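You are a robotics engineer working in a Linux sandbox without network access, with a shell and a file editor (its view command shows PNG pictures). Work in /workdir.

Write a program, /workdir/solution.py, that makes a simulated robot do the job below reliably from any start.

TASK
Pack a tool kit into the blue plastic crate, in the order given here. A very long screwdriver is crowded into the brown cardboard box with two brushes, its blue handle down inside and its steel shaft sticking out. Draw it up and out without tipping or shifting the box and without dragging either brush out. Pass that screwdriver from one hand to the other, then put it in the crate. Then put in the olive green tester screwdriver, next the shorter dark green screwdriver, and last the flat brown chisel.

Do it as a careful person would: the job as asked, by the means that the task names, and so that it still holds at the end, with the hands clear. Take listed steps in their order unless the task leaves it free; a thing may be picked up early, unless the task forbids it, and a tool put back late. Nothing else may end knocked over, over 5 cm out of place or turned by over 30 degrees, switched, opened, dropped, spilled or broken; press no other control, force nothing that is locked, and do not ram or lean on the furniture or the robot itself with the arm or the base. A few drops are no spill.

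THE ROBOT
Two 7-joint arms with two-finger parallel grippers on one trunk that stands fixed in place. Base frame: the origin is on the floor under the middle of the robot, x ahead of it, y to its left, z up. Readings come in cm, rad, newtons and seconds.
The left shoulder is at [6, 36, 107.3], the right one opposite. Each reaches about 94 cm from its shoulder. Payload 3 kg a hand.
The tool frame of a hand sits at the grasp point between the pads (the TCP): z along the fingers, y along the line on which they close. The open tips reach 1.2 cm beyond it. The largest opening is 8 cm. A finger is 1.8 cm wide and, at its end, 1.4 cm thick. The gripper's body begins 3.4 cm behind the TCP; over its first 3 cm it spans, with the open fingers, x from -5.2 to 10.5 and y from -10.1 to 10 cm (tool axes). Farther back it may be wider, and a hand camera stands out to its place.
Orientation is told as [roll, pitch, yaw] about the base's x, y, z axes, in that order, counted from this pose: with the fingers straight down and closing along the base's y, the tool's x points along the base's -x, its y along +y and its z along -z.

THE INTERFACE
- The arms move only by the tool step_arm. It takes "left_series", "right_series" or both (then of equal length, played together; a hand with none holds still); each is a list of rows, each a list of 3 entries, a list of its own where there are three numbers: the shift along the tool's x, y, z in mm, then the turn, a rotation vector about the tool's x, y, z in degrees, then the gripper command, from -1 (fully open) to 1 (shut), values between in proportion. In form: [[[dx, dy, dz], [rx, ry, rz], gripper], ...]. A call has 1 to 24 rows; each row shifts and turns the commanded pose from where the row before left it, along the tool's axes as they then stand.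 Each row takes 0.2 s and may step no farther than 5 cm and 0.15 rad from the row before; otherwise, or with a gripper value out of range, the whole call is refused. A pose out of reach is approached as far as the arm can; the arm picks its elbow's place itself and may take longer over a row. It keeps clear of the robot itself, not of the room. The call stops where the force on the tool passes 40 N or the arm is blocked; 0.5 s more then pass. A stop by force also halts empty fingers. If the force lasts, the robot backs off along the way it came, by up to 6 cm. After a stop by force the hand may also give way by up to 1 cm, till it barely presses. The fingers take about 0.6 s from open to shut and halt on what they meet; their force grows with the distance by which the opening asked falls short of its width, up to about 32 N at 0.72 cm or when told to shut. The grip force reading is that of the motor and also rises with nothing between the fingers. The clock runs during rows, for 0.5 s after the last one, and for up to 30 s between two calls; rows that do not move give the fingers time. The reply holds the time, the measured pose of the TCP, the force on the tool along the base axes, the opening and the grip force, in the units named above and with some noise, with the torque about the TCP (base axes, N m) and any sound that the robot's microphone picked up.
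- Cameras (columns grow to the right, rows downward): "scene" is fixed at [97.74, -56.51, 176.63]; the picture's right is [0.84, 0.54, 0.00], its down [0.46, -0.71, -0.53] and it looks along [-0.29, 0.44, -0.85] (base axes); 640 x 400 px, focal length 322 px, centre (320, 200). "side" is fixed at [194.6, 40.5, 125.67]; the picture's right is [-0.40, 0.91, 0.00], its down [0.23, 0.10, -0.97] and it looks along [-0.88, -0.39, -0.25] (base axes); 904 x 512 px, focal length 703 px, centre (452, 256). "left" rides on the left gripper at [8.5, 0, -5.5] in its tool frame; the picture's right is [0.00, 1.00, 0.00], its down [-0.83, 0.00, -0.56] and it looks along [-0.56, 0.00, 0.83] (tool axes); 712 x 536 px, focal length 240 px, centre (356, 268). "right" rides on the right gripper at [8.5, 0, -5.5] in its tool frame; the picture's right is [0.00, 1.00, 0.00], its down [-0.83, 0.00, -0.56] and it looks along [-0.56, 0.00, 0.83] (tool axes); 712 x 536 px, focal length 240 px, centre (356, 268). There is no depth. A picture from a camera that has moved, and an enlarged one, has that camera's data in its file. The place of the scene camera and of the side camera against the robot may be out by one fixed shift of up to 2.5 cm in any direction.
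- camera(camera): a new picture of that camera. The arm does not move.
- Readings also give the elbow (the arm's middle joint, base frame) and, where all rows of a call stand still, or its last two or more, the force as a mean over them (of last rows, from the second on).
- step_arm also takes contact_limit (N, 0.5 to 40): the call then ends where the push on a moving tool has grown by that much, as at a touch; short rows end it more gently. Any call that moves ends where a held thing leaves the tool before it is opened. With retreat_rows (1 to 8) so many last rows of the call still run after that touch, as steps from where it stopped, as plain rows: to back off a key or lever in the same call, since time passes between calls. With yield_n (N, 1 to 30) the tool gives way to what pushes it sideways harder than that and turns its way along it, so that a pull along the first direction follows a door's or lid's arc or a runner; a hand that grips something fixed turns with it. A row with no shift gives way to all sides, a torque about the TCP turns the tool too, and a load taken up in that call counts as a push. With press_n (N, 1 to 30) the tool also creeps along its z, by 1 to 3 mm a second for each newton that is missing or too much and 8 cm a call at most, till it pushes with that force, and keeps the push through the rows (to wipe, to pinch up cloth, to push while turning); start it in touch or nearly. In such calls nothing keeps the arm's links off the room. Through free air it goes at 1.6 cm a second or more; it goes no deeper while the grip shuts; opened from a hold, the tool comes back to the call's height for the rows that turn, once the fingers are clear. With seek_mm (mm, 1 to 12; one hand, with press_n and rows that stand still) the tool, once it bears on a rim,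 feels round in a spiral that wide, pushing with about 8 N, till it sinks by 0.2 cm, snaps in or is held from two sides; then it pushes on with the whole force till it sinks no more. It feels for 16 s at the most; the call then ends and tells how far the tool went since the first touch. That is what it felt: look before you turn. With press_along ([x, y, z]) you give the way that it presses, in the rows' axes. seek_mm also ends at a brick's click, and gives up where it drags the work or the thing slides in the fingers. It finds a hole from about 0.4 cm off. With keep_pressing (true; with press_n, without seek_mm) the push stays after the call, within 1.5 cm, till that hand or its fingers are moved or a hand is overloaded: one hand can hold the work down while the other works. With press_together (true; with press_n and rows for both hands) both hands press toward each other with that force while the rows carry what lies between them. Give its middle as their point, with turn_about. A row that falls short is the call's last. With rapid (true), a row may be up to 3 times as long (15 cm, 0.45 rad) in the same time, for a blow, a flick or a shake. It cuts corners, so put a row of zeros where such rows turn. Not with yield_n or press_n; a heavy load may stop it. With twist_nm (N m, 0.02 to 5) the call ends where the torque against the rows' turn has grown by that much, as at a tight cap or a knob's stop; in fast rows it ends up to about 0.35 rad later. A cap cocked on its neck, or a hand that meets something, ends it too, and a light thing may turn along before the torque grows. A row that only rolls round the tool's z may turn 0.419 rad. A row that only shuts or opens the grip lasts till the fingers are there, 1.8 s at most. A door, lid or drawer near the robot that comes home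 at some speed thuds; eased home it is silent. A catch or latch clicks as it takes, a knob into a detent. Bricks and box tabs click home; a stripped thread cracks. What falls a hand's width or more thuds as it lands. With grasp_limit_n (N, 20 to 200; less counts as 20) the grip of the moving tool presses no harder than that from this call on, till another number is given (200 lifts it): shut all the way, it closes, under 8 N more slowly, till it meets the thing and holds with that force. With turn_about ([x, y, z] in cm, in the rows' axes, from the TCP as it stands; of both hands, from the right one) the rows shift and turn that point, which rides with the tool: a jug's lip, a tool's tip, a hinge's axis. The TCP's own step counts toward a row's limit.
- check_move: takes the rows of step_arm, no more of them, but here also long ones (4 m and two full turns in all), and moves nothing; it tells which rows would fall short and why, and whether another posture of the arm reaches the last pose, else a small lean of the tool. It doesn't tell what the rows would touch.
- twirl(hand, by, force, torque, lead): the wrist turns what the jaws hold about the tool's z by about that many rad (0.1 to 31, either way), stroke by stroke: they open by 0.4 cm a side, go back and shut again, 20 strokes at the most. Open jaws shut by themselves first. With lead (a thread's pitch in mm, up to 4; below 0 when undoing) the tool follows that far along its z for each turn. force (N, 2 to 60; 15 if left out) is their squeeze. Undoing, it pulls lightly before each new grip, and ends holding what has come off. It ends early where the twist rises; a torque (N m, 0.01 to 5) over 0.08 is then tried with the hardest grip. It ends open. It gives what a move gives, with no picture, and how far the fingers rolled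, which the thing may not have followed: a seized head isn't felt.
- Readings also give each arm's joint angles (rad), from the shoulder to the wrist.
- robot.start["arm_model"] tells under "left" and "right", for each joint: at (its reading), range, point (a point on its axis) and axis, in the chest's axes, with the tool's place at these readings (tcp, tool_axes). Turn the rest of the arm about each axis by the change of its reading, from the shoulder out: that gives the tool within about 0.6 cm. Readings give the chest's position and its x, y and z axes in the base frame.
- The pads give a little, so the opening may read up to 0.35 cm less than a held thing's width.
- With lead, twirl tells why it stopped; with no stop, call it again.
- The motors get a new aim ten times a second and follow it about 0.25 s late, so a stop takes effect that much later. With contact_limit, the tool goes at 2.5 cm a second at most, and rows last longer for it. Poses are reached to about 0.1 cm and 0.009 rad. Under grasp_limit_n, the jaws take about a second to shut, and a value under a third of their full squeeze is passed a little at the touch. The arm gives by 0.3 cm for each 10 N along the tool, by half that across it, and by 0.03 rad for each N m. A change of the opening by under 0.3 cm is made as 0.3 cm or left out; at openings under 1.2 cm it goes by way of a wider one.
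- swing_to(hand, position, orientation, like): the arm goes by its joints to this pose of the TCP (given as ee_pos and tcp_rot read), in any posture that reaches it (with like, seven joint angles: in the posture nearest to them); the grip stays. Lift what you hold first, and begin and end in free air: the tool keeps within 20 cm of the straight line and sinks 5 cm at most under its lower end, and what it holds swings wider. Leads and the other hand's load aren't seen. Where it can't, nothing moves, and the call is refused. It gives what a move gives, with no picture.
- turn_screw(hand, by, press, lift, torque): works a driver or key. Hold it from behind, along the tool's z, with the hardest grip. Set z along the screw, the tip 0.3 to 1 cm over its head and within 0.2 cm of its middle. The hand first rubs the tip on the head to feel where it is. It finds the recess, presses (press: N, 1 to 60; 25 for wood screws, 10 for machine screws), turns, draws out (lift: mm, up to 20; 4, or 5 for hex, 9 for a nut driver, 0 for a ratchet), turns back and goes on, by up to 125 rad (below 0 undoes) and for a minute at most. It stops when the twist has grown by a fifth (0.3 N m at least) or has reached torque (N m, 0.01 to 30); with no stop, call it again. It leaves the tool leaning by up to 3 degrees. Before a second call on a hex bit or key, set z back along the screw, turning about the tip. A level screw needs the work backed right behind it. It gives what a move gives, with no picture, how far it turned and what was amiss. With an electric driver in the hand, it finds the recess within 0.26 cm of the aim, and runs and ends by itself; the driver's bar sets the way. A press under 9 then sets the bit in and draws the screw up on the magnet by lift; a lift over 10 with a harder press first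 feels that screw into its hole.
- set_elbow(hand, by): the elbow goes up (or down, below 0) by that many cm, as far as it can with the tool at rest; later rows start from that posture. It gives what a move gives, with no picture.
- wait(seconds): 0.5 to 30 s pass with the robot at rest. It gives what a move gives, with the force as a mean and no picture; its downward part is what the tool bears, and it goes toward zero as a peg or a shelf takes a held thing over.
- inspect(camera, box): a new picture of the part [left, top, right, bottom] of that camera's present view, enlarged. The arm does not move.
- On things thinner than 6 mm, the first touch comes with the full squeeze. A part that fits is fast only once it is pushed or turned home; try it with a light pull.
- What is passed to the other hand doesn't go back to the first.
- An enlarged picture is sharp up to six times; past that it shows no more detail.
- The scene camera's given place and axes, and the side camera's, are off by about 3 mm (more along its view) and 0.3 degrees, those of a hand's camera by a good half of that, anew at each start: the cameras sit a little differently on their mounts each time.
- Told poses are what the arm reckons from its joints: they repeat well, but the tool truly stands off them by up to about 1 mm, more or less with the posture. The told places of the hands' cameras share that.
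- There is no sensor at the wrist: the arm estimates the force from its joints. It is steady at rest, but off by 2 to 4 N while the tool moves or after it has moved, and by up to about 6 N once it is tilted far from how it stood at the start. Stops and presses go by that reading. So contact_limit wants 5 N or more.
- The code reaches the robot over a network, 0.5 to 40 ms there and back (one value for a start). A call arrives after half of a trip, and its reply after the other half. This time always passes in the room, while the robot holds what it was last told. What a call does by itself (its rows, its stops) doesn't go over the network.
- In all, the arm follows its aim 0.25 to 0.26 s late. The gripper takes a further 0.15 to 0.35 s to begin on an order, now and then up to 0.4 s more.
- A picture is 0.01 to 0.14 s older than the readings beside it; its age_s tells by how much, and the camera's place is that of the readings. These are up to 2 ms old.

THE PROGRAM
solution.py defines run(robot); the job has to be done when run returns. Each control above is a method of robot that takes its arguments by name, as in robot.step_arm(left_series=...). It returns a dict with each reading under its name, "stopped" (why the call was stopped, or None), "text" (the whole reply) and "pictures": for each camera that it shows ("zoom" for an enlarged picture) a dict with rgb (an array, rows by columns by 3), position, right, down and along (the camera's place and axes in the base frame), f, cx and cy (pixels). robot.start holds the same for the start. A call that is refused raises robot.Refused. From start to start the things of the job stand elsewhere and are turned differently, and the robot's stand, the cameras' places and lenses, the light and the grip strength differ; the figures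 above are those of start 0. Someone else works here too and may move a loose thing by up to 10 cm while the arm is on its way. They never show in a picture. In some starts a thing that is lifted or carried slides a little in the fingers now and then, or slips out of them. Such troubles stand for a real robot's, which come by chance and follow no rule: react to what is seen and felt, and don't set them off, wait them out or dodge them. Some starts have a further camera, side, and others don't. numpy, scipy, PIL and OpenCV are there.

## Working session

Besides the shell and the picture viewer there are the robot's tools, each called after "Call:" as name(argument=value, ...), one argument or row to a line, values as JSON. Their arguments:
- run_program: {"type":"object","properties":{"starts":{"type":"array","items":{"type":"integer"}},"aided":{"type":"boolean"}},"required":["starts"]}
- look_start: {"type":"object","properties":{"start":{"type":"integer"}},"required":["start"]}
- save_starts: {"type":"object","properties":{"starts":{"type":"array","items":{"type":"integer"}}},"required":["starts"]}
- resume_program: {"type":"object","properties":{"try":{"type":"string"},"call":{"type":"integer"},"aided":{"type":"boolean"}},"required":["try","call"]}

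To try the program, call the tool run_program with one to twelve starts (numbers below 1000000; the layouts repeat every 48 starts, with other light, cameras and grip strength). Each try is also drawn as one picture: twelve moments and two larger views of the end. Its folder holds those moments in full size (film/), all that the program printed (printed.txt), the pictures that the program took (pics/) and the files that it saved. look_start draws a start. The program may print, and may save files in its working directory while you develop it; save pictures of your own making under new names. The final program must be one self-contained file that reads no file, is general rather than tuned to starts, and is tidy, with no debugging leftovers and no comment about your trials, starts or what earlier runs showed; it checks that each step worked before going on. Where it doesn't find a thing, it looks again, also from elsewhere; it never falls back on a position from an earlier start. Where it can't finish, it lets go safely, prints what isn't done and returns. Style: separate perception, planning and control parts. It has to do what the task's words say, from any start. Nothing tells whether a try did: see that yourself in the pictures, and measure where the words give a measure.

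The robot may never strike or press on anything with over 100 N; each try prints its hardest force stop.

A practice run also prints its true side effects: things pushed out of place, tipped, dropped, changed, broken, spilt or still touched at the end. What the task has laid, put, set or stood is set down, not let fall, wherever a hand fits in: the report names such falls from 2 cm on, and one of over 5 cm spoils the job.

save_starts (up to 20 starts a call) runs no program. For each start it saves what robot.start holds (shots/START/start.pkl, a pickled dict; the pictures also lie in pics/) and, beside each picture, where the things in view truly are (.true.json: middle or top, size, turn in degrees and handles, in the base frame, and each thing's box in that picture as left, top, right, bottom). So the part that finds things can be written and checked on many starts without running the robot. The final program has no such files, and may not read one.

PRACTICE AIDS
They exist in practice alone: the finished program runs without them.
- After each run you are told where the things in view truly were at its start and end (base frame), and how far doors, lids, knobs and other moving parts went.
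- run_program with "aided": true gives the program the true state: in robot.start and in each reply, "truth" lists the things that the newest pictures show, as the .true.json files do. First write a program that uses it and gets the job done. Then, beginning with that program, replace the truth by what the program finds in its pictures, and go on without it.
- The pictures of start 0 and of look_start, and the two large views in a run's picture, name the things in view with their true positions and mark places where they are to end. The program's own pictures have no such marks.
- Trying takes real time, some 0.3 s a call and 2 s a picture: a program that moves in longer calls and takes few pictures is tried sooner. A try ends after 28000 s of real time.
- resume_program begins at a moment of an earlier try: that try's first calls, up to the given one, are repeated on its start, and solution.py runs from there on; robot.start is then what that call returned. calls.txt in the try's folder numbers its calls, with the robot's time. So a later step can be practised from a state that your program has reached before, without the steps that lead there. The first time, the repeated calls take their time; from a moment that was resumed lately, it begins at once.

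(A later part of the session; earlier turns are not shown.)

```bash
cd /workdir; sed -n 1,380p src/b_perception.py
```

```text
# =============================================================================
# Perception
# =============================================================================

def ramp(x, low, high):
    return np.clip((x - low) / (high - low), 0, 1)


def sample(image, pixels):
    """Bilinear values of an image at pixels (..., 2)."""
    grid = pixels.reshape(pixels.shape[0], -1, 2).astype(np.float32)
    values = cv2.remap(image, grid, None, cv2.INTER_LINEAR, borderMode=cv2.BORDER_CONSTANT)
    return values.reshape(pixels.shape[:-1] + image.shape[2:])


def chroma(log_rgb):
    """Green against magenta, and blue against red, of logarithmic RGB values (..., 3)."""
    r, g, b = np.moveaxis(log_rgb, -1, 0)
    return 2 * g - r - b, b - r


def colour_match(log_rgb, name):
    """How well white-balanced logarithmic RGB values fit a colour, from 0 to 1."""
    green, blue = chroma(log_rgb)
    if name == "blue":
        return ramp(blue, 0.22, 0.45) * ramp(green, 0.05, -0.08)
    if name == "deep blue":
        return ramp(blue, 0.78, 1.04)
    if name == "green":
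        return ramp(green, 0.08, 0.24) * ramp(blue, 0.05, 0.17)
    if name == "olive":
        return ramp(green, 0.08, 0.2) * ramp(blue, 0.19, 0.07)
    return ramp(green, -0.06, 0.0) * ramp(green, 0.2, 0.12) * ramp(blue, 0.02, -0.08)


def colour_cast(view):
    """A camera's tint, taken from the grey surfaces that fill most of a wide view."""
    tints = np.c_[chroma(view.log[::4, ::4][view.clear[::4, ::4] > 0])]
    grey = np.array([0.05, -0.2])
    for radius in (0.35, 0.25, 0.15, 0.12, 0.12):
        distances = np.linalg.norm(tints - grey, axis=1)
        grey = np.median(tints[distances <= max(radius, np.percentile(distances, 5))], axis=0)
    return np.array([-grey[1], grey[0], grey[1]], np.float32) / 2


class View:
    """A picture with its camera, and a mask of the pixels that the robot does not hide."""

    def __init__(self, picture, cast=0.0):
        self.rgb = np.asarray(picture["rgb"])
        self.eye = np.asarray(picture["position"], float)
        self.focal = float(picture["f"])
        lens = [[self.focal, 0, picture["cx"] - 0.5], [0, self.focal, picture["cy"] - 0.5], [0, 0, 1]]
        self.matrix = np.array(lens) @ np.array([picture[k] for k in ("right", "down", "along")])
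        self.size = self.rgb.shape[1::-1]
        self.log = np.log(cv2.GaussianBlur(self.rgb.astype(np.float32), (0, 0), 0.7) + 12) - cast
        self.clear = np.ones(self.rgb.shape[:2], np.float32)

    def project(self, points):
        p = (points - self.eye) @ self.matrix.T
        return p[..., :2] / np.maximum(p[..., 2:], 0.05)

    def depth(self, points):
        return (points - self.eye) @ self.matrix[2]

    def homography(self, z):
        """Maps (x, y) on the level z to pixels."""
        return self.matrix @ np.array([[1, 0, -self.eye[0]], [0, 1, -self.eye[1]], [0, 0, z - self.eye[2]]])

    def blank_solid(self, mask, points):
        """Clears from a mask what the convex solid with these corners covers."""
        a, b = (points[k] for k in np.triu_indices(len(points), 1))
        da, db = self.depth(a) - 0.5, self.depth(b) - 0.5
        cut = da * db < 0
        crossings = a[cut] + (b - a)[cut] * (da[cut] / (da - db)[cut])[:, None]
        ahead = np.vstack([points[self.depth(points) >= 0.5], crossings])
        if len(ahead) > 2:
            pixels = np.clip(self.project(ahead), -2e4, 2e4).astype(np.int32)
            cv2.fillConvexPoly(mask, cv2.convexHull(pixels), 0)

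    def blank_balls(self, mask, balls):
        balls = balls[self.depth(balls[:, :3]) > balls[:, 3]]
        rays = balls[:, :3] - self.eye
        depths = self.depth(balls[:, :3])
        radii = self.focal * balls[:, 3] * np.linalg.norm(rays, axis=1) / depths ** 2
        for (u, v), radius in zip(self.project(balls[:, :3]), radii):
            if abs(u) < 4000 and abs(v) < 4000 and radius < 1500:
                cv2.circle(mask, (int(u), int(v)), int(radius) + 1, 0, -1)

    def blank_hand(self, tcp, opening):
        """Masks the hand that carries this camera."""
        self.blank_solid(self.clear, carry(tcp, corners((-2.2, -10.2, -6), (2.2, 10.2, -3.4))))
        for side in (-1, 1):
            y = opening / 2
            pad = corners((-1.05, y - 0.15, -0.7), (1.05, y + 1.55, 1.3))
            root = corners((-1.2, y + 0.9, -3.6), (1.2, y + 2.8, -2.2))
            for solid in (pad, np.vstack([pad[::2], root])):
                self.blank_solid(self.clear, carry(tcp, solid * (1, side, 1)))

    def open_to_bench(self, room):
        """The mask of pixels in which neither robot, walls, box nor clutter hide the bench."""
        mask = self.clear.copy()
        high = CRATE_SIZE * (0.5, 0.5, 1)
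        for axis, side in itertools.product((0, 1), (-1, 1)):
            low = -high * (1, 1, 0)
            low[axis] = high[axis] - CRATE_WALL
            self.blank_solid(mask, carry(room.crate, corners(low, high) * (side, side, 1)))
        if room.box is not None:
            high = BOX_SIZE * (0.5, 0.5, 1)
            self.blank_solid(mask, carry(room.box, corners(-high * (1, 1, 0), high)))
        points = bulky_clutter(room)
        points = points[::1 + len(points) // 6000]
        self.blank_balls(mask, np.c_[points, np.full(len(points), 0.5)])
        return mask


class Chart:
    """A grid of square cells on a level; rows run along y, columns along x."""

    def __init__(self, low, high, cell):
        self.low, self.cell = np.asarray(low, float), cell
        self.size = tuple(np.ceil((np.asarray(high) - low) / cell).astype(int))

    def warp(self, view, image, z):
        to_level = [[self.cell, 0, self.low[0]], [0, self.cell, self.low[1]], [0, 0, 1]]
        out = cv2.warpPerspective(image, view.homography(z) @ to_level, self.size,
                                  flags=cv2.INTER_LINEAR | cv2.WARP_INVERSE_MAP)
        out[view.depth(self.points(z)) < 1] = 0
        return out

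    def points(self, z):
        rows, columns = np.indices(self.size[::-1])
        return np.dstack([self.place(np.dstack([columns, rows])), np.full(rows.shape, z)])

    def place(self, cells):
        return self.low + np.asarray(cells) * self.cell

    def count(self, points):
        cells = np.round((points[:, :2] - self.low) / self.cell).astype(int)
        cells = cells[((cells >= 0) & (cells < self.size)).all(1)]
        counts = np.zeros(self.size[::-1], np.float32)
        np.add.at(counts, (cells[:, 1], cells[:, 0]), 1)
        return counts

    def mean_over(self, image, offsets):
        """For each cell, the mean of an image at the given (x, y) offsets from it."""
        reach = int(np.abs(offsets).max() / self.cell) + 2
        kernel = Chart((-reach * self.cell,) * 2, ((reach + 0.5) * self.cell,) * 2, self.cell).count(offsets)
        return cv2.filter2D(image, -1, kernel / kernel.sum(), borderType=cv2.BORDER_CONSTANT)


def rectangle_sides(length, width, yaw, step=0.2):
    """Points along the two long and the two short sides of a rectangle."""
    rot = spin(EZ, yaw)[:2, :2]
    along, across = (np.arange(step / 2, d, step) - d / 2 for d in (length, width))
    sides = [np.c_[along, np.full_like(along, k * width / 2)] for k in (-1, 1)]
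    sides += [np.c_[np.full_like(across, k * length / 2), across] for k in (-1, 1)]
    return [side @ rot.T for side in sides]


# ---- depth ------------------------------------------------------------------

def stereo_cloud(centre, around, planes=96):
    """Points and their colours, from a view and four views shifted crosswise round it."""
    def detail(view):
        return view.log - cv2.GaussianBlur(view.log, (0, 0), 4)

    def window(image):
        return cv2.blur(cv2.transform(image, np.ones((1, 3), np.float32)), (7, 7))

    nearness = np.linspace(1 / (centre.eye[2] + 30), 1 / 15, planes)
    own = detail(centre)
    own_power = window(own * own) + 3e-4
    layers = [np.dstack([detail(view), view.clear]) for view in around]
    agreement = np.empty((planes,) + centre.clear.shape, np.float16)
    for k, z in enumerate(centre.eye[2] - 1 / nearness):
        scores = []
        for view, layer in zip(around, layers):
            moved = cv2.warpPerspective(layer, view.homography(z) @ inverse(centre.homography(z)),
                                        centre.size, flags=cv2.INTER_LINEAR | cv2.WARP_INVERSE_MAP)
            seen = cv2.cvtColor(moved, cv2.COLOR_RGBA2RGB)
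            score = 2 * window(own * seen) / (own_power + window(seen * seen))
            scores.append(np.where(moved[..., 3] > 0.99, score, -1))
        agreement[k] = (np.maximum(scores[0], scores[2]) + np.maximum(scores[1], scores[3])) / 2
    peak = np.clip(agreement.argmax(0), 1, planes - 2)
    below, best, above = (np.take_along_axis(agreement, peak[None] + d, 0)[0].astype(float) for d in (-1, 0, 1))
    plane = peak + np.clip(0.5 * (below - above) / np.minimum(below - 2 * best + above, -1e-6), -0.5, 0.5)
    rival, breadth = np.full(best.shape, -1.0), np.maximum(peak / 4.5 - 2, 3)
    for k in range(planes):
        rival = np.maximum(rival, np.where(np.abs(peak - k) > breadth, agreement[k], -1))
    sure = (best > 0.65) & (best - rival > 0.12) & (peak < planes - 2) & (centre.clear > 0)
    patches = np.where(sure, plane * 16, -16).astype(np.int16)
    cv2.filterSpeckles(patches, -16, 60, 12)
    v, u = np.nonzero(patches > 0)
    rays = np.c_[u, v, np.ones(len(u))] @ inverse(centre.matrix).T
    drop = 1 / np.interp(plane[v, u], np.arange(planes), nearness)
    downward = rays[:, 2] < -0.25 * np.linalg.norm(rays, axis=1)
    points = centre.eye + rays * (drop / np.maximum(-rays[:, 2], 1e-3))[:, None]
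    return points[downward], centre.log[v, u][downward]


def find_bench(points):
    """The bench's level and its outline, counter-clockwise."""
    counts, edges = np.histogram(points[:, 2], np.arange(40, 105, 0.5))
    level = edges[ndimage.uniform_filter1d(counts, 3).argmax()]
    for _ in range(3):
        level = np.median(points[np.abs(points[:, 2] - level) < 1.2, 2])
    chart = Chart((20, -80), (125, 80), 1.0)
    filled = chart.count(points[np.abs(points[:, 2] - level) < 1.0]) > 3
    labels, _ = ndimage.label(ndimage.binary_dilation(filled, iterations=2))
    filled &= np.bincount(labels[filled], minlength=labels.max() + 1)[labels] > 60
    if filled.sum() < 200:
        raise Setback("the bench was not found")
    cells = np.argwhere(filled)[:, ::-1].astype(np.int32)
    return level, chart.place(cv2.convexHull(cells, clockwise=False)[:, 0])


def find_rim(points, length, width):
    """Middle, yaw and covered share of the rectangle that runs best through the points."""
    chart = Chart((30, -70), (135, 75), 0.25)
    filled = np.minimum(cv2.GaussianBlur(np.minimum(chart.count(points), 2), (0, 0), 1.3), 0.8) / 0.8
    best = (-1.0, None, None)
    for yaw in np.radians(np.arange(0, 180, 1.5)):
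        score = chart.mean_over(filled, np.vstack(rectangle_sides(length, width, yaw)))
        score -= 0.5 * chart.mean_over(filled, np.vstack(rectangle_sides(length + 3, width + 3, yaw)))
        _, top, _, cell = cv2.minMaxLoc(score)
        if top > best[0]:
            best = (top, chart.place(cell), yaw)
    return best


def heaps(points):
    """For each point, the number of the heap of touching points that it belongs to."""
    cells = np.round((points - points.min(0, initial=np.inf)) / Room.CELL).astype(int) // 2
    grid = np.zeros(cells.max(0, initial=0) + 1, bool)
    grid[tuple(cells.T)] = True
    return ndimage.label(grid, np.ones((3, 3, 3)))[0][tuple(cells.T)]


def find_clutter(points, level, crate, box):
    """Points that fill all else that stands on the bench or reaches over it."""
    points = points[(points[:, 2] > level + 2.8) & (points[:, 2] < level + 45)]
    points = points[block_distance(points, crate, CRATE_SIZE) > 2.0]
    if box is not None:
        points = points[block_distance(points, box, BOX_SIZE) > 1.3]
    cells, counts = np.unique(np.round(points / Room.CELL).astype(int), axis=0, return_counts=True)
    points = cells[counts > 1] * Room.CELL
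    heap = heaps(points)
    points = points[np.bincount(heap)[heap] > 12]
    overhanging = points[:, 2] > level + BOX_SIZE[2] - 3
    bottom = np.where(overhanging, points[:, 2] - 1.8, level)
    columns = [points[points[:, 2] - d >= bottom] - d * EZ for d in np.arange(0, BOX_SIZE[2], Room.CELL)]
    return np.unique(np.round(np.vstack(columns), 2), axis=0)


def bulky_clutter(room):
    """The room's clutter without the small low heaps, which hide little and may be mere glints."""
    heap = heaps(room.clutter)
    tall = np.isin(heap, heap[room.clutter[:, 2] > room.level + 6])
    return room.clutter[tall | (np.bincount(heap)[heap] > 300)]


def true_clutter(room):
    """The room's clutter without the small heaps that glints on its tools have added."""
    heap, apart = heaps(room.clutter), room.tool_distance(room.clutter, None)
    return room.clutter[np.isin(heap, heap[apart > 5.5])]


def build_room(points, colours, views):
    """The room's model from a stereo cloud and the views that it came from."""
    level, outline = find_bench(points)
    height = points[:, 2] - level
    blue = colour_match(colours, "blue") > 0.5
    rim = blue & (np.abs(height - CRATE_SIZE[2] + 1) < 2.5)
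    share, middle, yaw = find_rim(points[rim], *CRATE_SIZE[:2] - CRATE_WALL)
    if share < 0.25:
        raise Setback("the crate was not found")
    crate = pose(spin(EZ, yaw), (*middle, level))
    crate, share = fit_crate(views, crate)
    if not share > 0.3:
        raise Setback("the crate's outline does not fit")
    loose = ~(blue & within(points, crate, CRATE_SIZE, 4.0))
    handle = points[loose & blue & (height < 5)]
    if len(handle):
        loose &= (height > 5) | (spatial.cKDTree(handle).query(points, distance_upper_bound=2.0)[0] > 2.0)
    rim = loose & ~blue & (np.abs(height - BOX_SIZE[2] + 0.4) < 1.2)
    share, middle, yaw = find_rim(points[rim], *BOX_SIZE[:2] - 0.6)
    box = fit_box(views, pose(spin(EZ, yaw), (*middle, level))) if share > 0.3 else None
    return Room(level, outline, crate, box, find_clutter(points[loose], level, crate, box))


# ---- outline fitting --------------------------------------------------------

LEAST_EDGES, SURE_EDGES = 0.28, 0.62
LEAST_SCORE, SURE_SCORE = 0.33, 0.45
LEAST_STANDING_SCORE = 0.52
BARE_SHAFT = 11.0
STEPS = 41
MIDDLE = STEPS // 2


@dataclass
class Outline:
    """Points on a thing's outline as seen from one eye."""
    points: np.ndarray
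    normals: np.ndarray
    parts: np.ndarray     # which side or end each point belongs to
    tinted: np.ndarray    # whether the thing's own colour lies just inside the point


def contrast(difference):
    return np.linalg.norm(difference, axis=-1) + 1.5 * np.std(difference, axis=-1)


def edge_profiles(view, mask, line, colour, reach):
    """How much each outline point looks like an edge at each shift along its normal,
    and whether the point is in view."""
    rays = line.points - view.eye
    half = np.maximum(0.9 * np.linalg.norm(rays, axis=1)[:, None] / view.focal, max(reach / 18, 0.05))
    tangents = unit(np.cross(line.normals, rays))[:, None]
    shifts = np.linspace(-reach, reach, STEPS)

    def look(image, across):
        places = line.points[:, None] + line.normals[:, None] * (shifts + across)[..., None]
        return sum(sample(image, view.project(places + tangents * d)) for d in (-0.15, 0, 0.15)) / 3

    step = contrast(look(view.log, -half) - look(view.log, half))
    edge = step / (step + 0.18)
    if line.tinted.any():
        inner, outer = (colour_match(look(view.log, side * 1.6 * half), colour) for side in (-1, 1))
        edge = np.where(line.tinted[:, None], (edge + np.maximum(inner - outer, 0)) / 2, edge)
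    clear = look(mask, 0 * half) > 0.99
    return edge * clear, clear[:, MIDDLE] & (view.depth(line.points) > 1)


def fit_outline(views, masks, outline, colour, T, pivot, freedoms, reaches):
    """Moves the pose T within its freedoms till its outline lies on the pictures' edges.

    A freedom is a shift and a turn about the pivot, sized to the range that is searched."""
    freedoms = np.asarray(freedoms, float)
    trials = np.random.default_rng(0).normal(0, 0.45, (1500, len(freedoms)))
    for reach in reaches:
        scale = reach / reaches[0]
        tables, slopes = [], []
        for view, mask in zip(views, masks):
            line = outline(T, view.eye)
            edge, seen = edge_profiles(view, mask, line, colour, reach)
            tables.append(edge[seen])
            slopes.append((np.c_[line.normals, np.cross(line.points - pivot, line.normals)] @ freedoms.T)[seen])
        table, slope = np.vstack(tables), np.vstack(slopes) * scale / reach * MIDDLE
        table[:, [0, -1]] = 0
        best = np.zeros(len(freedoms))
        for spread in (1.0, 0.35, 0.12):
            tried = np.vstack([best, best + trials * spread])
            index = np.clip(np.rint(tried @ slope.T).astype(int) + MIDDLE, 0, STEPS - 1)
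            total = table[np.arange(len(table)), index].sum(1)
            best = tried[np.argmax(total - 0.01 * total.max() * (tried ** 2).sum(1))]
        move = best * scale @ freedoms
        T = pose(spin(move[3:]), pivot + move[:3]) @ shifted(T, -pivot)
        pivot = pivot + move[:3]
    return T


def outline_match(views, masks, outline, colour, T, slack):
    """For each part of an outline that is in view, how far its edges stand out from
    their surroundings; and the share of the outline that the first view shows."""
    shifts = np.linspace(-1.2, 1.2, STEPS)
    parts, matches, shown = [], [], []
    for view, mask in zip(views, masks):
        line = outline(T, view.eye)
        edge, seen = edge_profiles(view, mask, line, colour, 1.2)
        match = edge[:, np.abs(shifts) < slack].max(1) - 0.7 * edge[:, shifts > slack + 0.4].mean(1)
        parts.append(line.parts[seen])
        matches.append(match[seen])
        shown.append(seen.mean())
    parts, matches = np.concatenate(parts), np.concatenate(matches)
    return {k: matches[parts == k].mean() for k in np.unique(parts) if np.sum(parts == k) > 2}, shown[0]
```

```bash
cd /workdir; sed -n 380,720p src/b_perception.py
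```

```text
def level_freedoms(T, along, across, turn):
    forward = spin(EZ, heading(T))
    return [np.r_[forward[:, 0] * along, 0, 0, 0], np.r_[forward[:, 1] * across, 0, 0, 0],
            np.r_[0, 0, 0, EZ * turn]]


def crate_outline(T, eye):
    """The crate's outer edges as they stand against the bench: the rim's, or the foot's."""
    local_eye = (eye - T[:3, 3]) @ T[:3, :3]
    points, normals = [], []
    for axis, side in itertools.product((0, 1), (-1, 1)):
        outward, along = np.eye(3)[axis] * side, np.eye(3)[1 - axis]
        half = CRATE_SIZE[axis] / 2
        if local_eye @ outward - half < 0.04 * (local_eye[2] - CRATE_SIZE[2]):
            middle = outward * half + EZ * (CRATE_SIZE[2] - 0.4)
        else:
            middle = outward * (half - 0.3) + 0.4 * EZ
        line = middle + np.linspace(-1, 1, 20)[:, None] * along * (CRATE_SIZE[1 - axis] / 2 - 3.5)
        across = unit(np.cross(along, line - local_eye))
        points.append(line)
        normals.append(across * np.sign(across @ outward)[:, None])
    return Outline(carry(T, np.vstack(points)), np.vstack(normals) @ T[:3, :3].T,
                   np.repeat(np.arange(4), 20), np.ones(80, bool))


def crate_match(views, T, masks=None):
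    """How well the crate fits at T; 0 if too little of it is in view."""
    match, _ = outline_match(views, masks or [view.clear for view in views], crate_outline, "blue", T, 0.55)
    ends, sides = ([m for k, m in match.items() if k // 2 == axis] for axis in (0, 1))
    return min(np.mean(ends), np.mean(sides)) if ends and sides else 0.0


def fit_crate(views, T, rise=0.0):
    """The crate's pose near T, its height free by rise, and how well it fits."""
    freedoms = level_freedoms(T, 2.0, 2.0, 0.08) + [np.r_[EZ * rise, 0, 0, 0]]
    T = fit_outline(views, [view.clear for view in views], crate_outline, "blue", T, T[:3, 3], freedoms, (2.0, 1.5))
    return T, crate_match(views, T)


def seek_crate(view, T, span, turn=0.0, rise=0.0):
    """The crate's pose within a span and a turn of T, and how well it fits."""
    shifts = np.linspace(-span, span, int(span) + 1)
    starts = [T @ pose(spin(EZ, yaw), (x, y, 0)) for x, y, yaw
              in zip(*combinations(shifts, shifts, np.linspace(-turn, turn, int(turn / 0.06) + 1)))]
    starts.sort(key=lambda start: -crate_match([view], start))
    return max((fit_crate([view], start, rise) for start in starts[:12]), key=lambda fit: fit[1])


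def follow_crate(view, earlier, T):
    """The crate's new pose if it has left the pose T, at which an earlier view of the same camera shows it."""
    masks = [view.clear * earlier.clear]
    if crate_match([view], T, masks) >= crate_match([earlier], T, masks) - 0.3:
        return None
    moved, match = seek_crate(view, T, 11, 0.36)
    fresh = match > max(0.5, crate_match([earlier], moved, masks) + 0.3)
    return moved if fresh and np.dot(gap(moved, T), (1, 20)) > 1.5 else None


def box_outline(T, eye):
    """The box's edges that an eye sees: those against the background, and the near ones of its rim."""
    half = BOX_SIZE / 2
    local_eye = (eye - T[:3, 3]) @ T[:3, :3] - half * EZ
    points, normals = [], []
    for k, first, second in itertools.product(range(3), (-1, 1), (-1, 1)):
        along, *faces = np.roll(np.eye(3), -k, 0) * [[1], [first], [second]]
        outward = sum(faces)
        facing = np.sum(faces @ (local_eye - outward * half) > 0)
        if facing == 1 or (facing == 2 and outward[2] > 0):
            line = (outward + np.linspace(-0.85, 0.85, 14)[:, None] * along) * half
            across = unit(np.cross(along, line - local_eye))
            points.append(line + half * EZ)
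            normals.append(across * np.sign(across @ outward)[:, None])
    parts = np.repeat(np.arange(len(points)), 14)
    return Outline(carry(T, np.vstack(points)), np.vstack(normals) @ T[:3, :3].T, parts, np.zeros(len(parts), bool))


def fit_box(views, T):
    """The box's pose near T."""
    return fit_outline(views, [view.clear for view in views], box_outline, "brown", T, T[:3, 3],
                       level_freedoms(T, 1.5, 1.5, 0.12), (2.0, 1.0))


def end_on(eye, tool, T):
    """Whether an eye sees a tool's handle so nearly from one end that its place along the axis is lost."""
    return abs(unit(tool.point(T, tool.handle / 2) - eye) @ T[:3, 0]) > 0.8


def tool_outline(tool):
    """A function that gives a tool's outline. Its parts: the two sides, the ends, the shaft."""
    s = np.linspace(0.4, tool.handle - 0.3, 22)
    if not tool.flat:
        s = np.r_[s, np.linspace(tool.handle + 0.8, tool.length - 0.6, 10 + int(tool.length / 3))]
    widening = (tool.radius(s + 0.2) - tool.radius(s - 0.2)) / 0.4

    def outline(T, eye):
        axis = T[:3, 0]
        centres = tool.point(T, np.r_[s, 0, tool.handle]) + T[:3, 2] * tool.lying * tool.flat
        rays = unit(centres - eye)
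        across = unit(np.cross(axis, rays))
        ahead = np.cross(rays, across)
        spoke = T[:3, 1] * np.sign(across @ T[:3, 1])[:, None] if tool.flat else across
        points, normals, parts = [], [], []
        for part, side in enumerate((-1, 1)):
            points.append(centres[:-2] + side * spoke[:-2] * tool.radius(s)[:, None])
            normals.append(unit(side * across[:-2] - ahead[:-2] * widening[:, None]))
            parts.append(np.where(s < tool.handle, part, 3))
        for k, side, radius in ((-2, -1, tool.radius(0)), (-1, 1, tool.radius(tool.handle))):
            if end_on(eye, tool, T):
                continue
            bulge = 0 if tool.flat else radius * abs(rays[k] @ axis)
            spread = np.linspace(-0.6, 0.6, 6)[:, None] * spoke[k] * radius
            points.append(centres[k] + side * ahead[k] * bulge + spread)
            normals.append(np.tile(side * ahead[k], (6, 1)))
            parts.append(np.full(6, 2))
        parts = np.concatenate(parts)
        return Outline(np.vstack(points), np.vstack(normals), parts, (parts < 3) & (not tool.flat))

    return outline


@dataclass
class Sighting:
    pose: np.ndarray
    score: float      # how well the part in view fits, in outline and in colour
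    edges: float      # how well its outline alone fits
    shown: float      # the share of the outline that is in view
    shaft: float = 0  # how plainly its shaft is seen


def skin_match(view, mask, tool, T):
    """How well the colour inside a tool's outline fits. A flat tool's may fade along it, but not be mottled."""
    along, across = combinations(np.linspace(0.1, 0.9, 12) * tool.handle, (-0.5, 0, 0.5))
    across = across * np.minimum(tool.radius(along), tool.radius(2.0))
    pixels = view.project(tool.point(T, along) + np.outer(across, T[:3, 1]) + T[:3, 2] * tool.lying * tool.flat)
    seen = sample(mask, pixels) > 0.99
    if seen.sum() < 6:
        return 1.0
    colours, along = sample(view.log, pixels)[seen], along[seen]
    share = colour_match(colours, tool.colour).mean()
    if not tool.flat:
        return ramp(share, 0.3, 0.7)
    mottling = colours.mean(1) - np.polyval(np.polyfit(along, colours.mean(1), 1), along)
    return ramp(share, 0.5, 0.9) * (1 - ramp(mottling.std(), 0.1, 0.18) / 2)


def even_ground(view, tool, T):
    """How alike the ground is on the two sides of a tool's shaft; it differs beside a mere border."""
    shaft = tool.point(T, np.linspace(tool.handle + 0.8, tool.length - 0.6, 12))
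    across = 0.7 * unit(np.cross(T[:3, 0], shaft - view.eye))
    left, right = sample(view.log, view.project(np.array([shaft - across, shaft + across])))
    return ramp(contrast(left - right), 1.1, 0.4).mean()


def fit_tool(view, mask, tool, T, freedoms, reaches, pivot):
    outline = tool_outline(tool)
    T = fit_outline([view], [mask], outline, tool.colour, T, pivot, freedoms, reaches)
    match, shown = outline_match([view], [mask], outline, tool.colour, T, 0.2)
    if not match:
        return Sighting(T, 0.0, 0.0, 0.0)
    tint = skin_match(view, mask, tool, T)
    edges = np.mean(list(match.values()))
    shaft = tint * match[3] * even_ground(view, tool, T) if 3 in match else 0.0
    return Sighting(T, tint * (edges + min(match.values())) / 2, edges, shown, shaft)


def as_seen(tool, in_crate):
    """The tool with the colour that tells it from the ground that it lies on."""
    return replace(tool, colour="deep blue") if in_crate and tool.colour == "blue" else tool


def fit_lying(view, mask, room, tool, T):
    """The best fit near T of any shape that a lying tool may show."""
    freedoms = level_freedoms(T, 0.0 if end_on(view.eye, tool, T) else 1.6, 1.0, 2.5 / tool.length)
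    pivot, sightings = tool.point(T, tool.handle / 2), []
    for shape in as_seen(tool, room.in_crate(tool.point(T))).shapes():
        rise = (shape.lying - tool.lying) * EZ
        sighting = fit_tool(view, mask, shape, shifted(T, rise), freedoms, (1.6, 0.8, 0.4), pivot)
        sightings.append(replace(sighting, pose=shifted(sighting.pose, -rise)))
    return max(sightings, key=lambda s: (s.score, s.edges))


# ---- finding the tools ------------------------------------------------------

def handle_guesses(tool, view, mask, chart, z):
    """Middles and headings of the tool, from patches of its handle's colour."""
    patch = chart.warp(view, colour_match(view.log, tool.colour) * mask, z) > 0.5
    patch = cv2.morphologyEx(patch.astype(np.uint8), cv2.MORPH_CLOSE, np.ones((3, 3)))
    patch = cv2.morphologyEx(patch, cv2.MORPH_OPEN, np.ones((3, 3)))
    count, labels, stats, _ = cv2.connectedComponentsWithStats(patch)
    share = stats[:, cv2.CC_STAT_AREA] * chart.cell ** 2 / (tool.handle * 2 * tool.radius(tool.handle / 2))
    fitting = [k for k in range(1, count) if 0.25 < share[k] < 2.5]
    for k in sorted(fitting, key=lambda k: abs(np.log(share[k])))[:3]:
        points = chart.place(np.argwhere(labels == k)[:, ::-1])
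        axis = np.linalg.eigh(np.cov(points.T))[1][:, 1]
        for way in (axis, -axis):
            yield points.mean(0) + way * (tool.length - tool.handle) / 2, np.arctan2(way[1], way[0])


def bar_guesses(tool, view, mask, chart, z):
    """Middles and headings of the tool, from calm rectangles of its size with edges all round."""
    layers = np.dstack([chart.warp(view, view.log, z), chart.warp(view, mask, z)])
    length, half = int(tool.length / chart.cell), round(tool.radius(0) / chart.cell)
    side = int(np.hypot(*chart.size))
    found = []
    for degrees in range(0, 180, 3):
        turn = cv2.getRotationMatrix2D((chart.size[0] / 2, chart.size[1] / 2), degrees, 1)
        turn[:, 2] += (side - np.array(chart.size)) / 2
        turned = cv2.warpAffine(layers, turn, (side, side))
        steps = []
        for axis, window in ((0, (5, 1)), (1, (1, 5))):
            smooth = cv2.blur(turned, window)
            before, after = np.roll(smooth, 1, axis), np.roll(smooth, -1, axis)
            step = np.sqrt(cv2.transform((after - before) ** 2, np.float32([[1, 1, 1, 0]])))
            steps.append(step / (step + 0.12) * (np.minimum(before[..., 3], after[..., 3]) > 0.99))
        lines, ends = cv2.blur(steps[0], (length, 1)), cv2.blur(steps[1], (1, 2 * half))
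        ridge, ends = cv2.dilate(lines, np.ones((3, 1))), cv2.dilate(ends, np.ones((1, 3)))
        score = np.minimum(np.roll(ridge, half, 0), np.roll(ridge, -half, 0))
        score += 0.4 * np.minimum(np.roll(ends, length // 2, 1), np.roll(ends, -(length // 2), 1))
        score -= 0.5 * (ridge + np.roll(lines, 2 * half, 0) + np.roll(lines, -2 * half, 0))
        _, top, _, cell = cv2.minMaxLoc(score)
        found.append((top, chart.place(cv2.invertAffineTransform(turn) @ (*cell, 1)), np.radians(degrees)))
    chosen = []
    for _, middle, yaw in sorted(found, key=lambda row: -row[0]):
        if len(chosen) < 5 and all(np.linalg.norm(middle - other) > 2.5 for other, _ in chosen):
            chosen.append((middle, yaw))
    return chosen


def search_chart(view, mask, room, centre, span):
    """A chart of the part of the bench within span of the centre that a view shows, or None."""
    coarse = Chart(np.asarray(centre[:2]) - span, np.asarray(centre[:2]) + span, 1.0)
    points = coarse.points(room.level)
    points = points[(coarse.warp(view, mask, room.level) > 0.99) & (room.inland(points) > -4)]
    return Chart(points.min(0)[:2] - 1, points.max(0)[:2] + 1, 0.15) if len(points) > 20 else None


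def could_lie(room, tool, T):
    """Whether a tool at T would lie neither through the crate's wall nor where another tool does."""
    inside = room.in_crate(tool.point(T, np.linspace(0, tool.length, 20)))
    spine = tool.point(T, np.linspace(0, tool.handle, 7))
    return inside.all() == inside.any() and np.median(room.tool_distance(spine, tool)) > 0.2


def sight_tool(views, room, tool, centre, span):
    """Sightings of a tool that lies on the bench or in the crate, the best first."""
    sightings = []
    for view in views:
        mask = view.open_to_bench(room)
        chart = search_chart(view, mask, room, centre, span)
        if chart is None:
            continue
        guess = bar_guesses if tool.flat else handle_guesses
        for looks in dict.fromkeys([*tool.shapes()[:2], as_seen(tool, True)]):
            z = room.floor(centre) + looks.lying * (1 + tool.flat)
            for middle, yaw in guess(looks, view, mask, chart, z):
                T = tool.lying_at(middle, yaw, room.floor(np.r_[middle, 0]))
                if room.inland(middle) > -2 and not end_on(view.eye, tool, T):
                    sightings.append(fit_lying(view, mask, room, tool, T))
    sightings = [s for s in sightings if s.shown > 0.4 and could_lie(room, tool, s.pose)]
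    return sorted(sightings, key=lambda s: -s.score * min(s.shown + 0.3, 1) - s.shaft)


def sight_again(view, room, tool, T):
    """Sightings of a tool that is expected at T; the one there comes first if it is sure."""
    there = fit_lying(view, view.open_to_bench(room), room, tool, T)
    if there.edges > SURE_EDGES and there.shown > 0.6 and not tool.flat:
        return [replace(there, score=there.edges)]
    if there.score > SURE_SCORE and there.shown > 0.15:
        return [there]
    others = sight_tool([view], room, tool, tool.point(T), 17)
    return sorted(others + [there] * bool(there.shown > 0.15), key=lambda s: -s.score - s.shaft)


def fit_standing(views, room, tool, T):
    """Fits a tool that stands on its butt in the box to the end of its shaft."""
    def outline(at, eye):
        line = tool_outline(tool)(at, eye)
        bare = local_axes(line.points, at)[0] > tool.length - BARE_SHAFT
        return Outline(*(column[bare] for column in astuple(line)))

    masks = [view.clear for view in views]
    freedoms = [np.kron(size, T[:3, axis]) for axis in (1, 2) for size in ((1.2, 0), (0, 0.1))]
    T = fit_outline(views, masks, outline, tool.colour, T, tool.point(T, tool.length - BARE_SHAFT / 2),
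                    freedoms, (1.6, 0.8, 0.4))
    match, shown = outline_match(views, masks, outline, tool.colour, T, 0.2)
    score = sum(match.values())
    return Sighting(shifted(T, T[:3, 0] * (room.level + tool.radius(0) - T[2, 3]) / T[2, 0]), score, score, shown)


def sight_standing(views, room, tool):
    """Sightings of a tool that sticks out of the box, from the lines out of it that run through clutter."""
    if room.box is None:
        return []
    rng, half = np.random.default_rng(0), BOX_SIZE[:2] / 2 - BOX_WALL
    butts, rims = (carry(room.box, np.c_[rng.uniform(-half, half, (100000, 2)), np.full(100000, z)])
                   for z in (tool.radius(0), BOX_SIZE[2]))
    axes = unit(rims - butts)
    shafts = butts + axes * np.linspace(tool.length - BARE_SHAFT, tool.length - 1, 9)[:, None, None]
    misses = np.minimum(room.clutter_distance(shafts), 2).mean(0)
    sightings = []
    for k in np.argsort(misses)[:8]:
        if misses[k] < 1.0:
            rot = spin(EZ, np.arctan2(axes[k, 1], axes[k, 0])) @ spin(EY, -np.arcsin(axes[k, 2]))
            sightings.append(fit_standing(views, room, tool, pose(rot, butts[k])))
    return sorted(sightings, key=lambda s: -s.score)


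def unchanged(view, earlier, points):
    """Whether two views of a fixed camera show the same at those of the points that both have in sight."""
    pixels = view.project(points)
    pixels = pixels[sample(view.clear * earlier.clear, pixels) > 0.99]
    return len(pixels) < 50 or np.corrcoef([sample(v.log, pixels).ravel() for v in (view, earlier)])[0, 1] > 0.7


def sight_held(view, hold, tcp):
    """A sighting, in a view from the side, of a held tool that may have slid or swung between the fingers."""
    tool, expected, closing = hold.tool, tcp @ hold.grip, tcp[:3, 1]
    step = 1.6 / hold.lever
    slides, swings = combinations(np.arange(-5, 6) * 2.0, np.arange(-int(0.9 / step), int(0.9 / step) + 1) * step)
    oddness = np.hypot(slides / 2.5, swings / 0.25)
    best, best_merit = None, -np.inf
    for k in np.argsort(oddness):
        if best and best_merit > SURE_SCORE and oddness[k] > 0.6:
            break
        T = pose(spin(closing, swings[k]), tcp[:3, 3]) @ shifted(expected, expected[:3, 0] * slides[k] - tcp[:3, 3])
        freedoms = [np.r_[T[:3, 0] * 1.5, 0, 0, 0], np.r_[np.cross(T[:3, 0], closing) * 0.8, 0, 0, 0],
                    np.r_[0, 0, 0, closing * step]]
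        sighting = fit_tool(view, view.clear, tool, T, freedoms, (1.5, 0.7, 0.4), tcp[:3, 3])
        merit = sighting.score * min(sighting.shown / 0.3, 1) - 0.02 * oddness[k]
        if merit > best_merit:
            best, best_merit = sighting, merit
    return best
```

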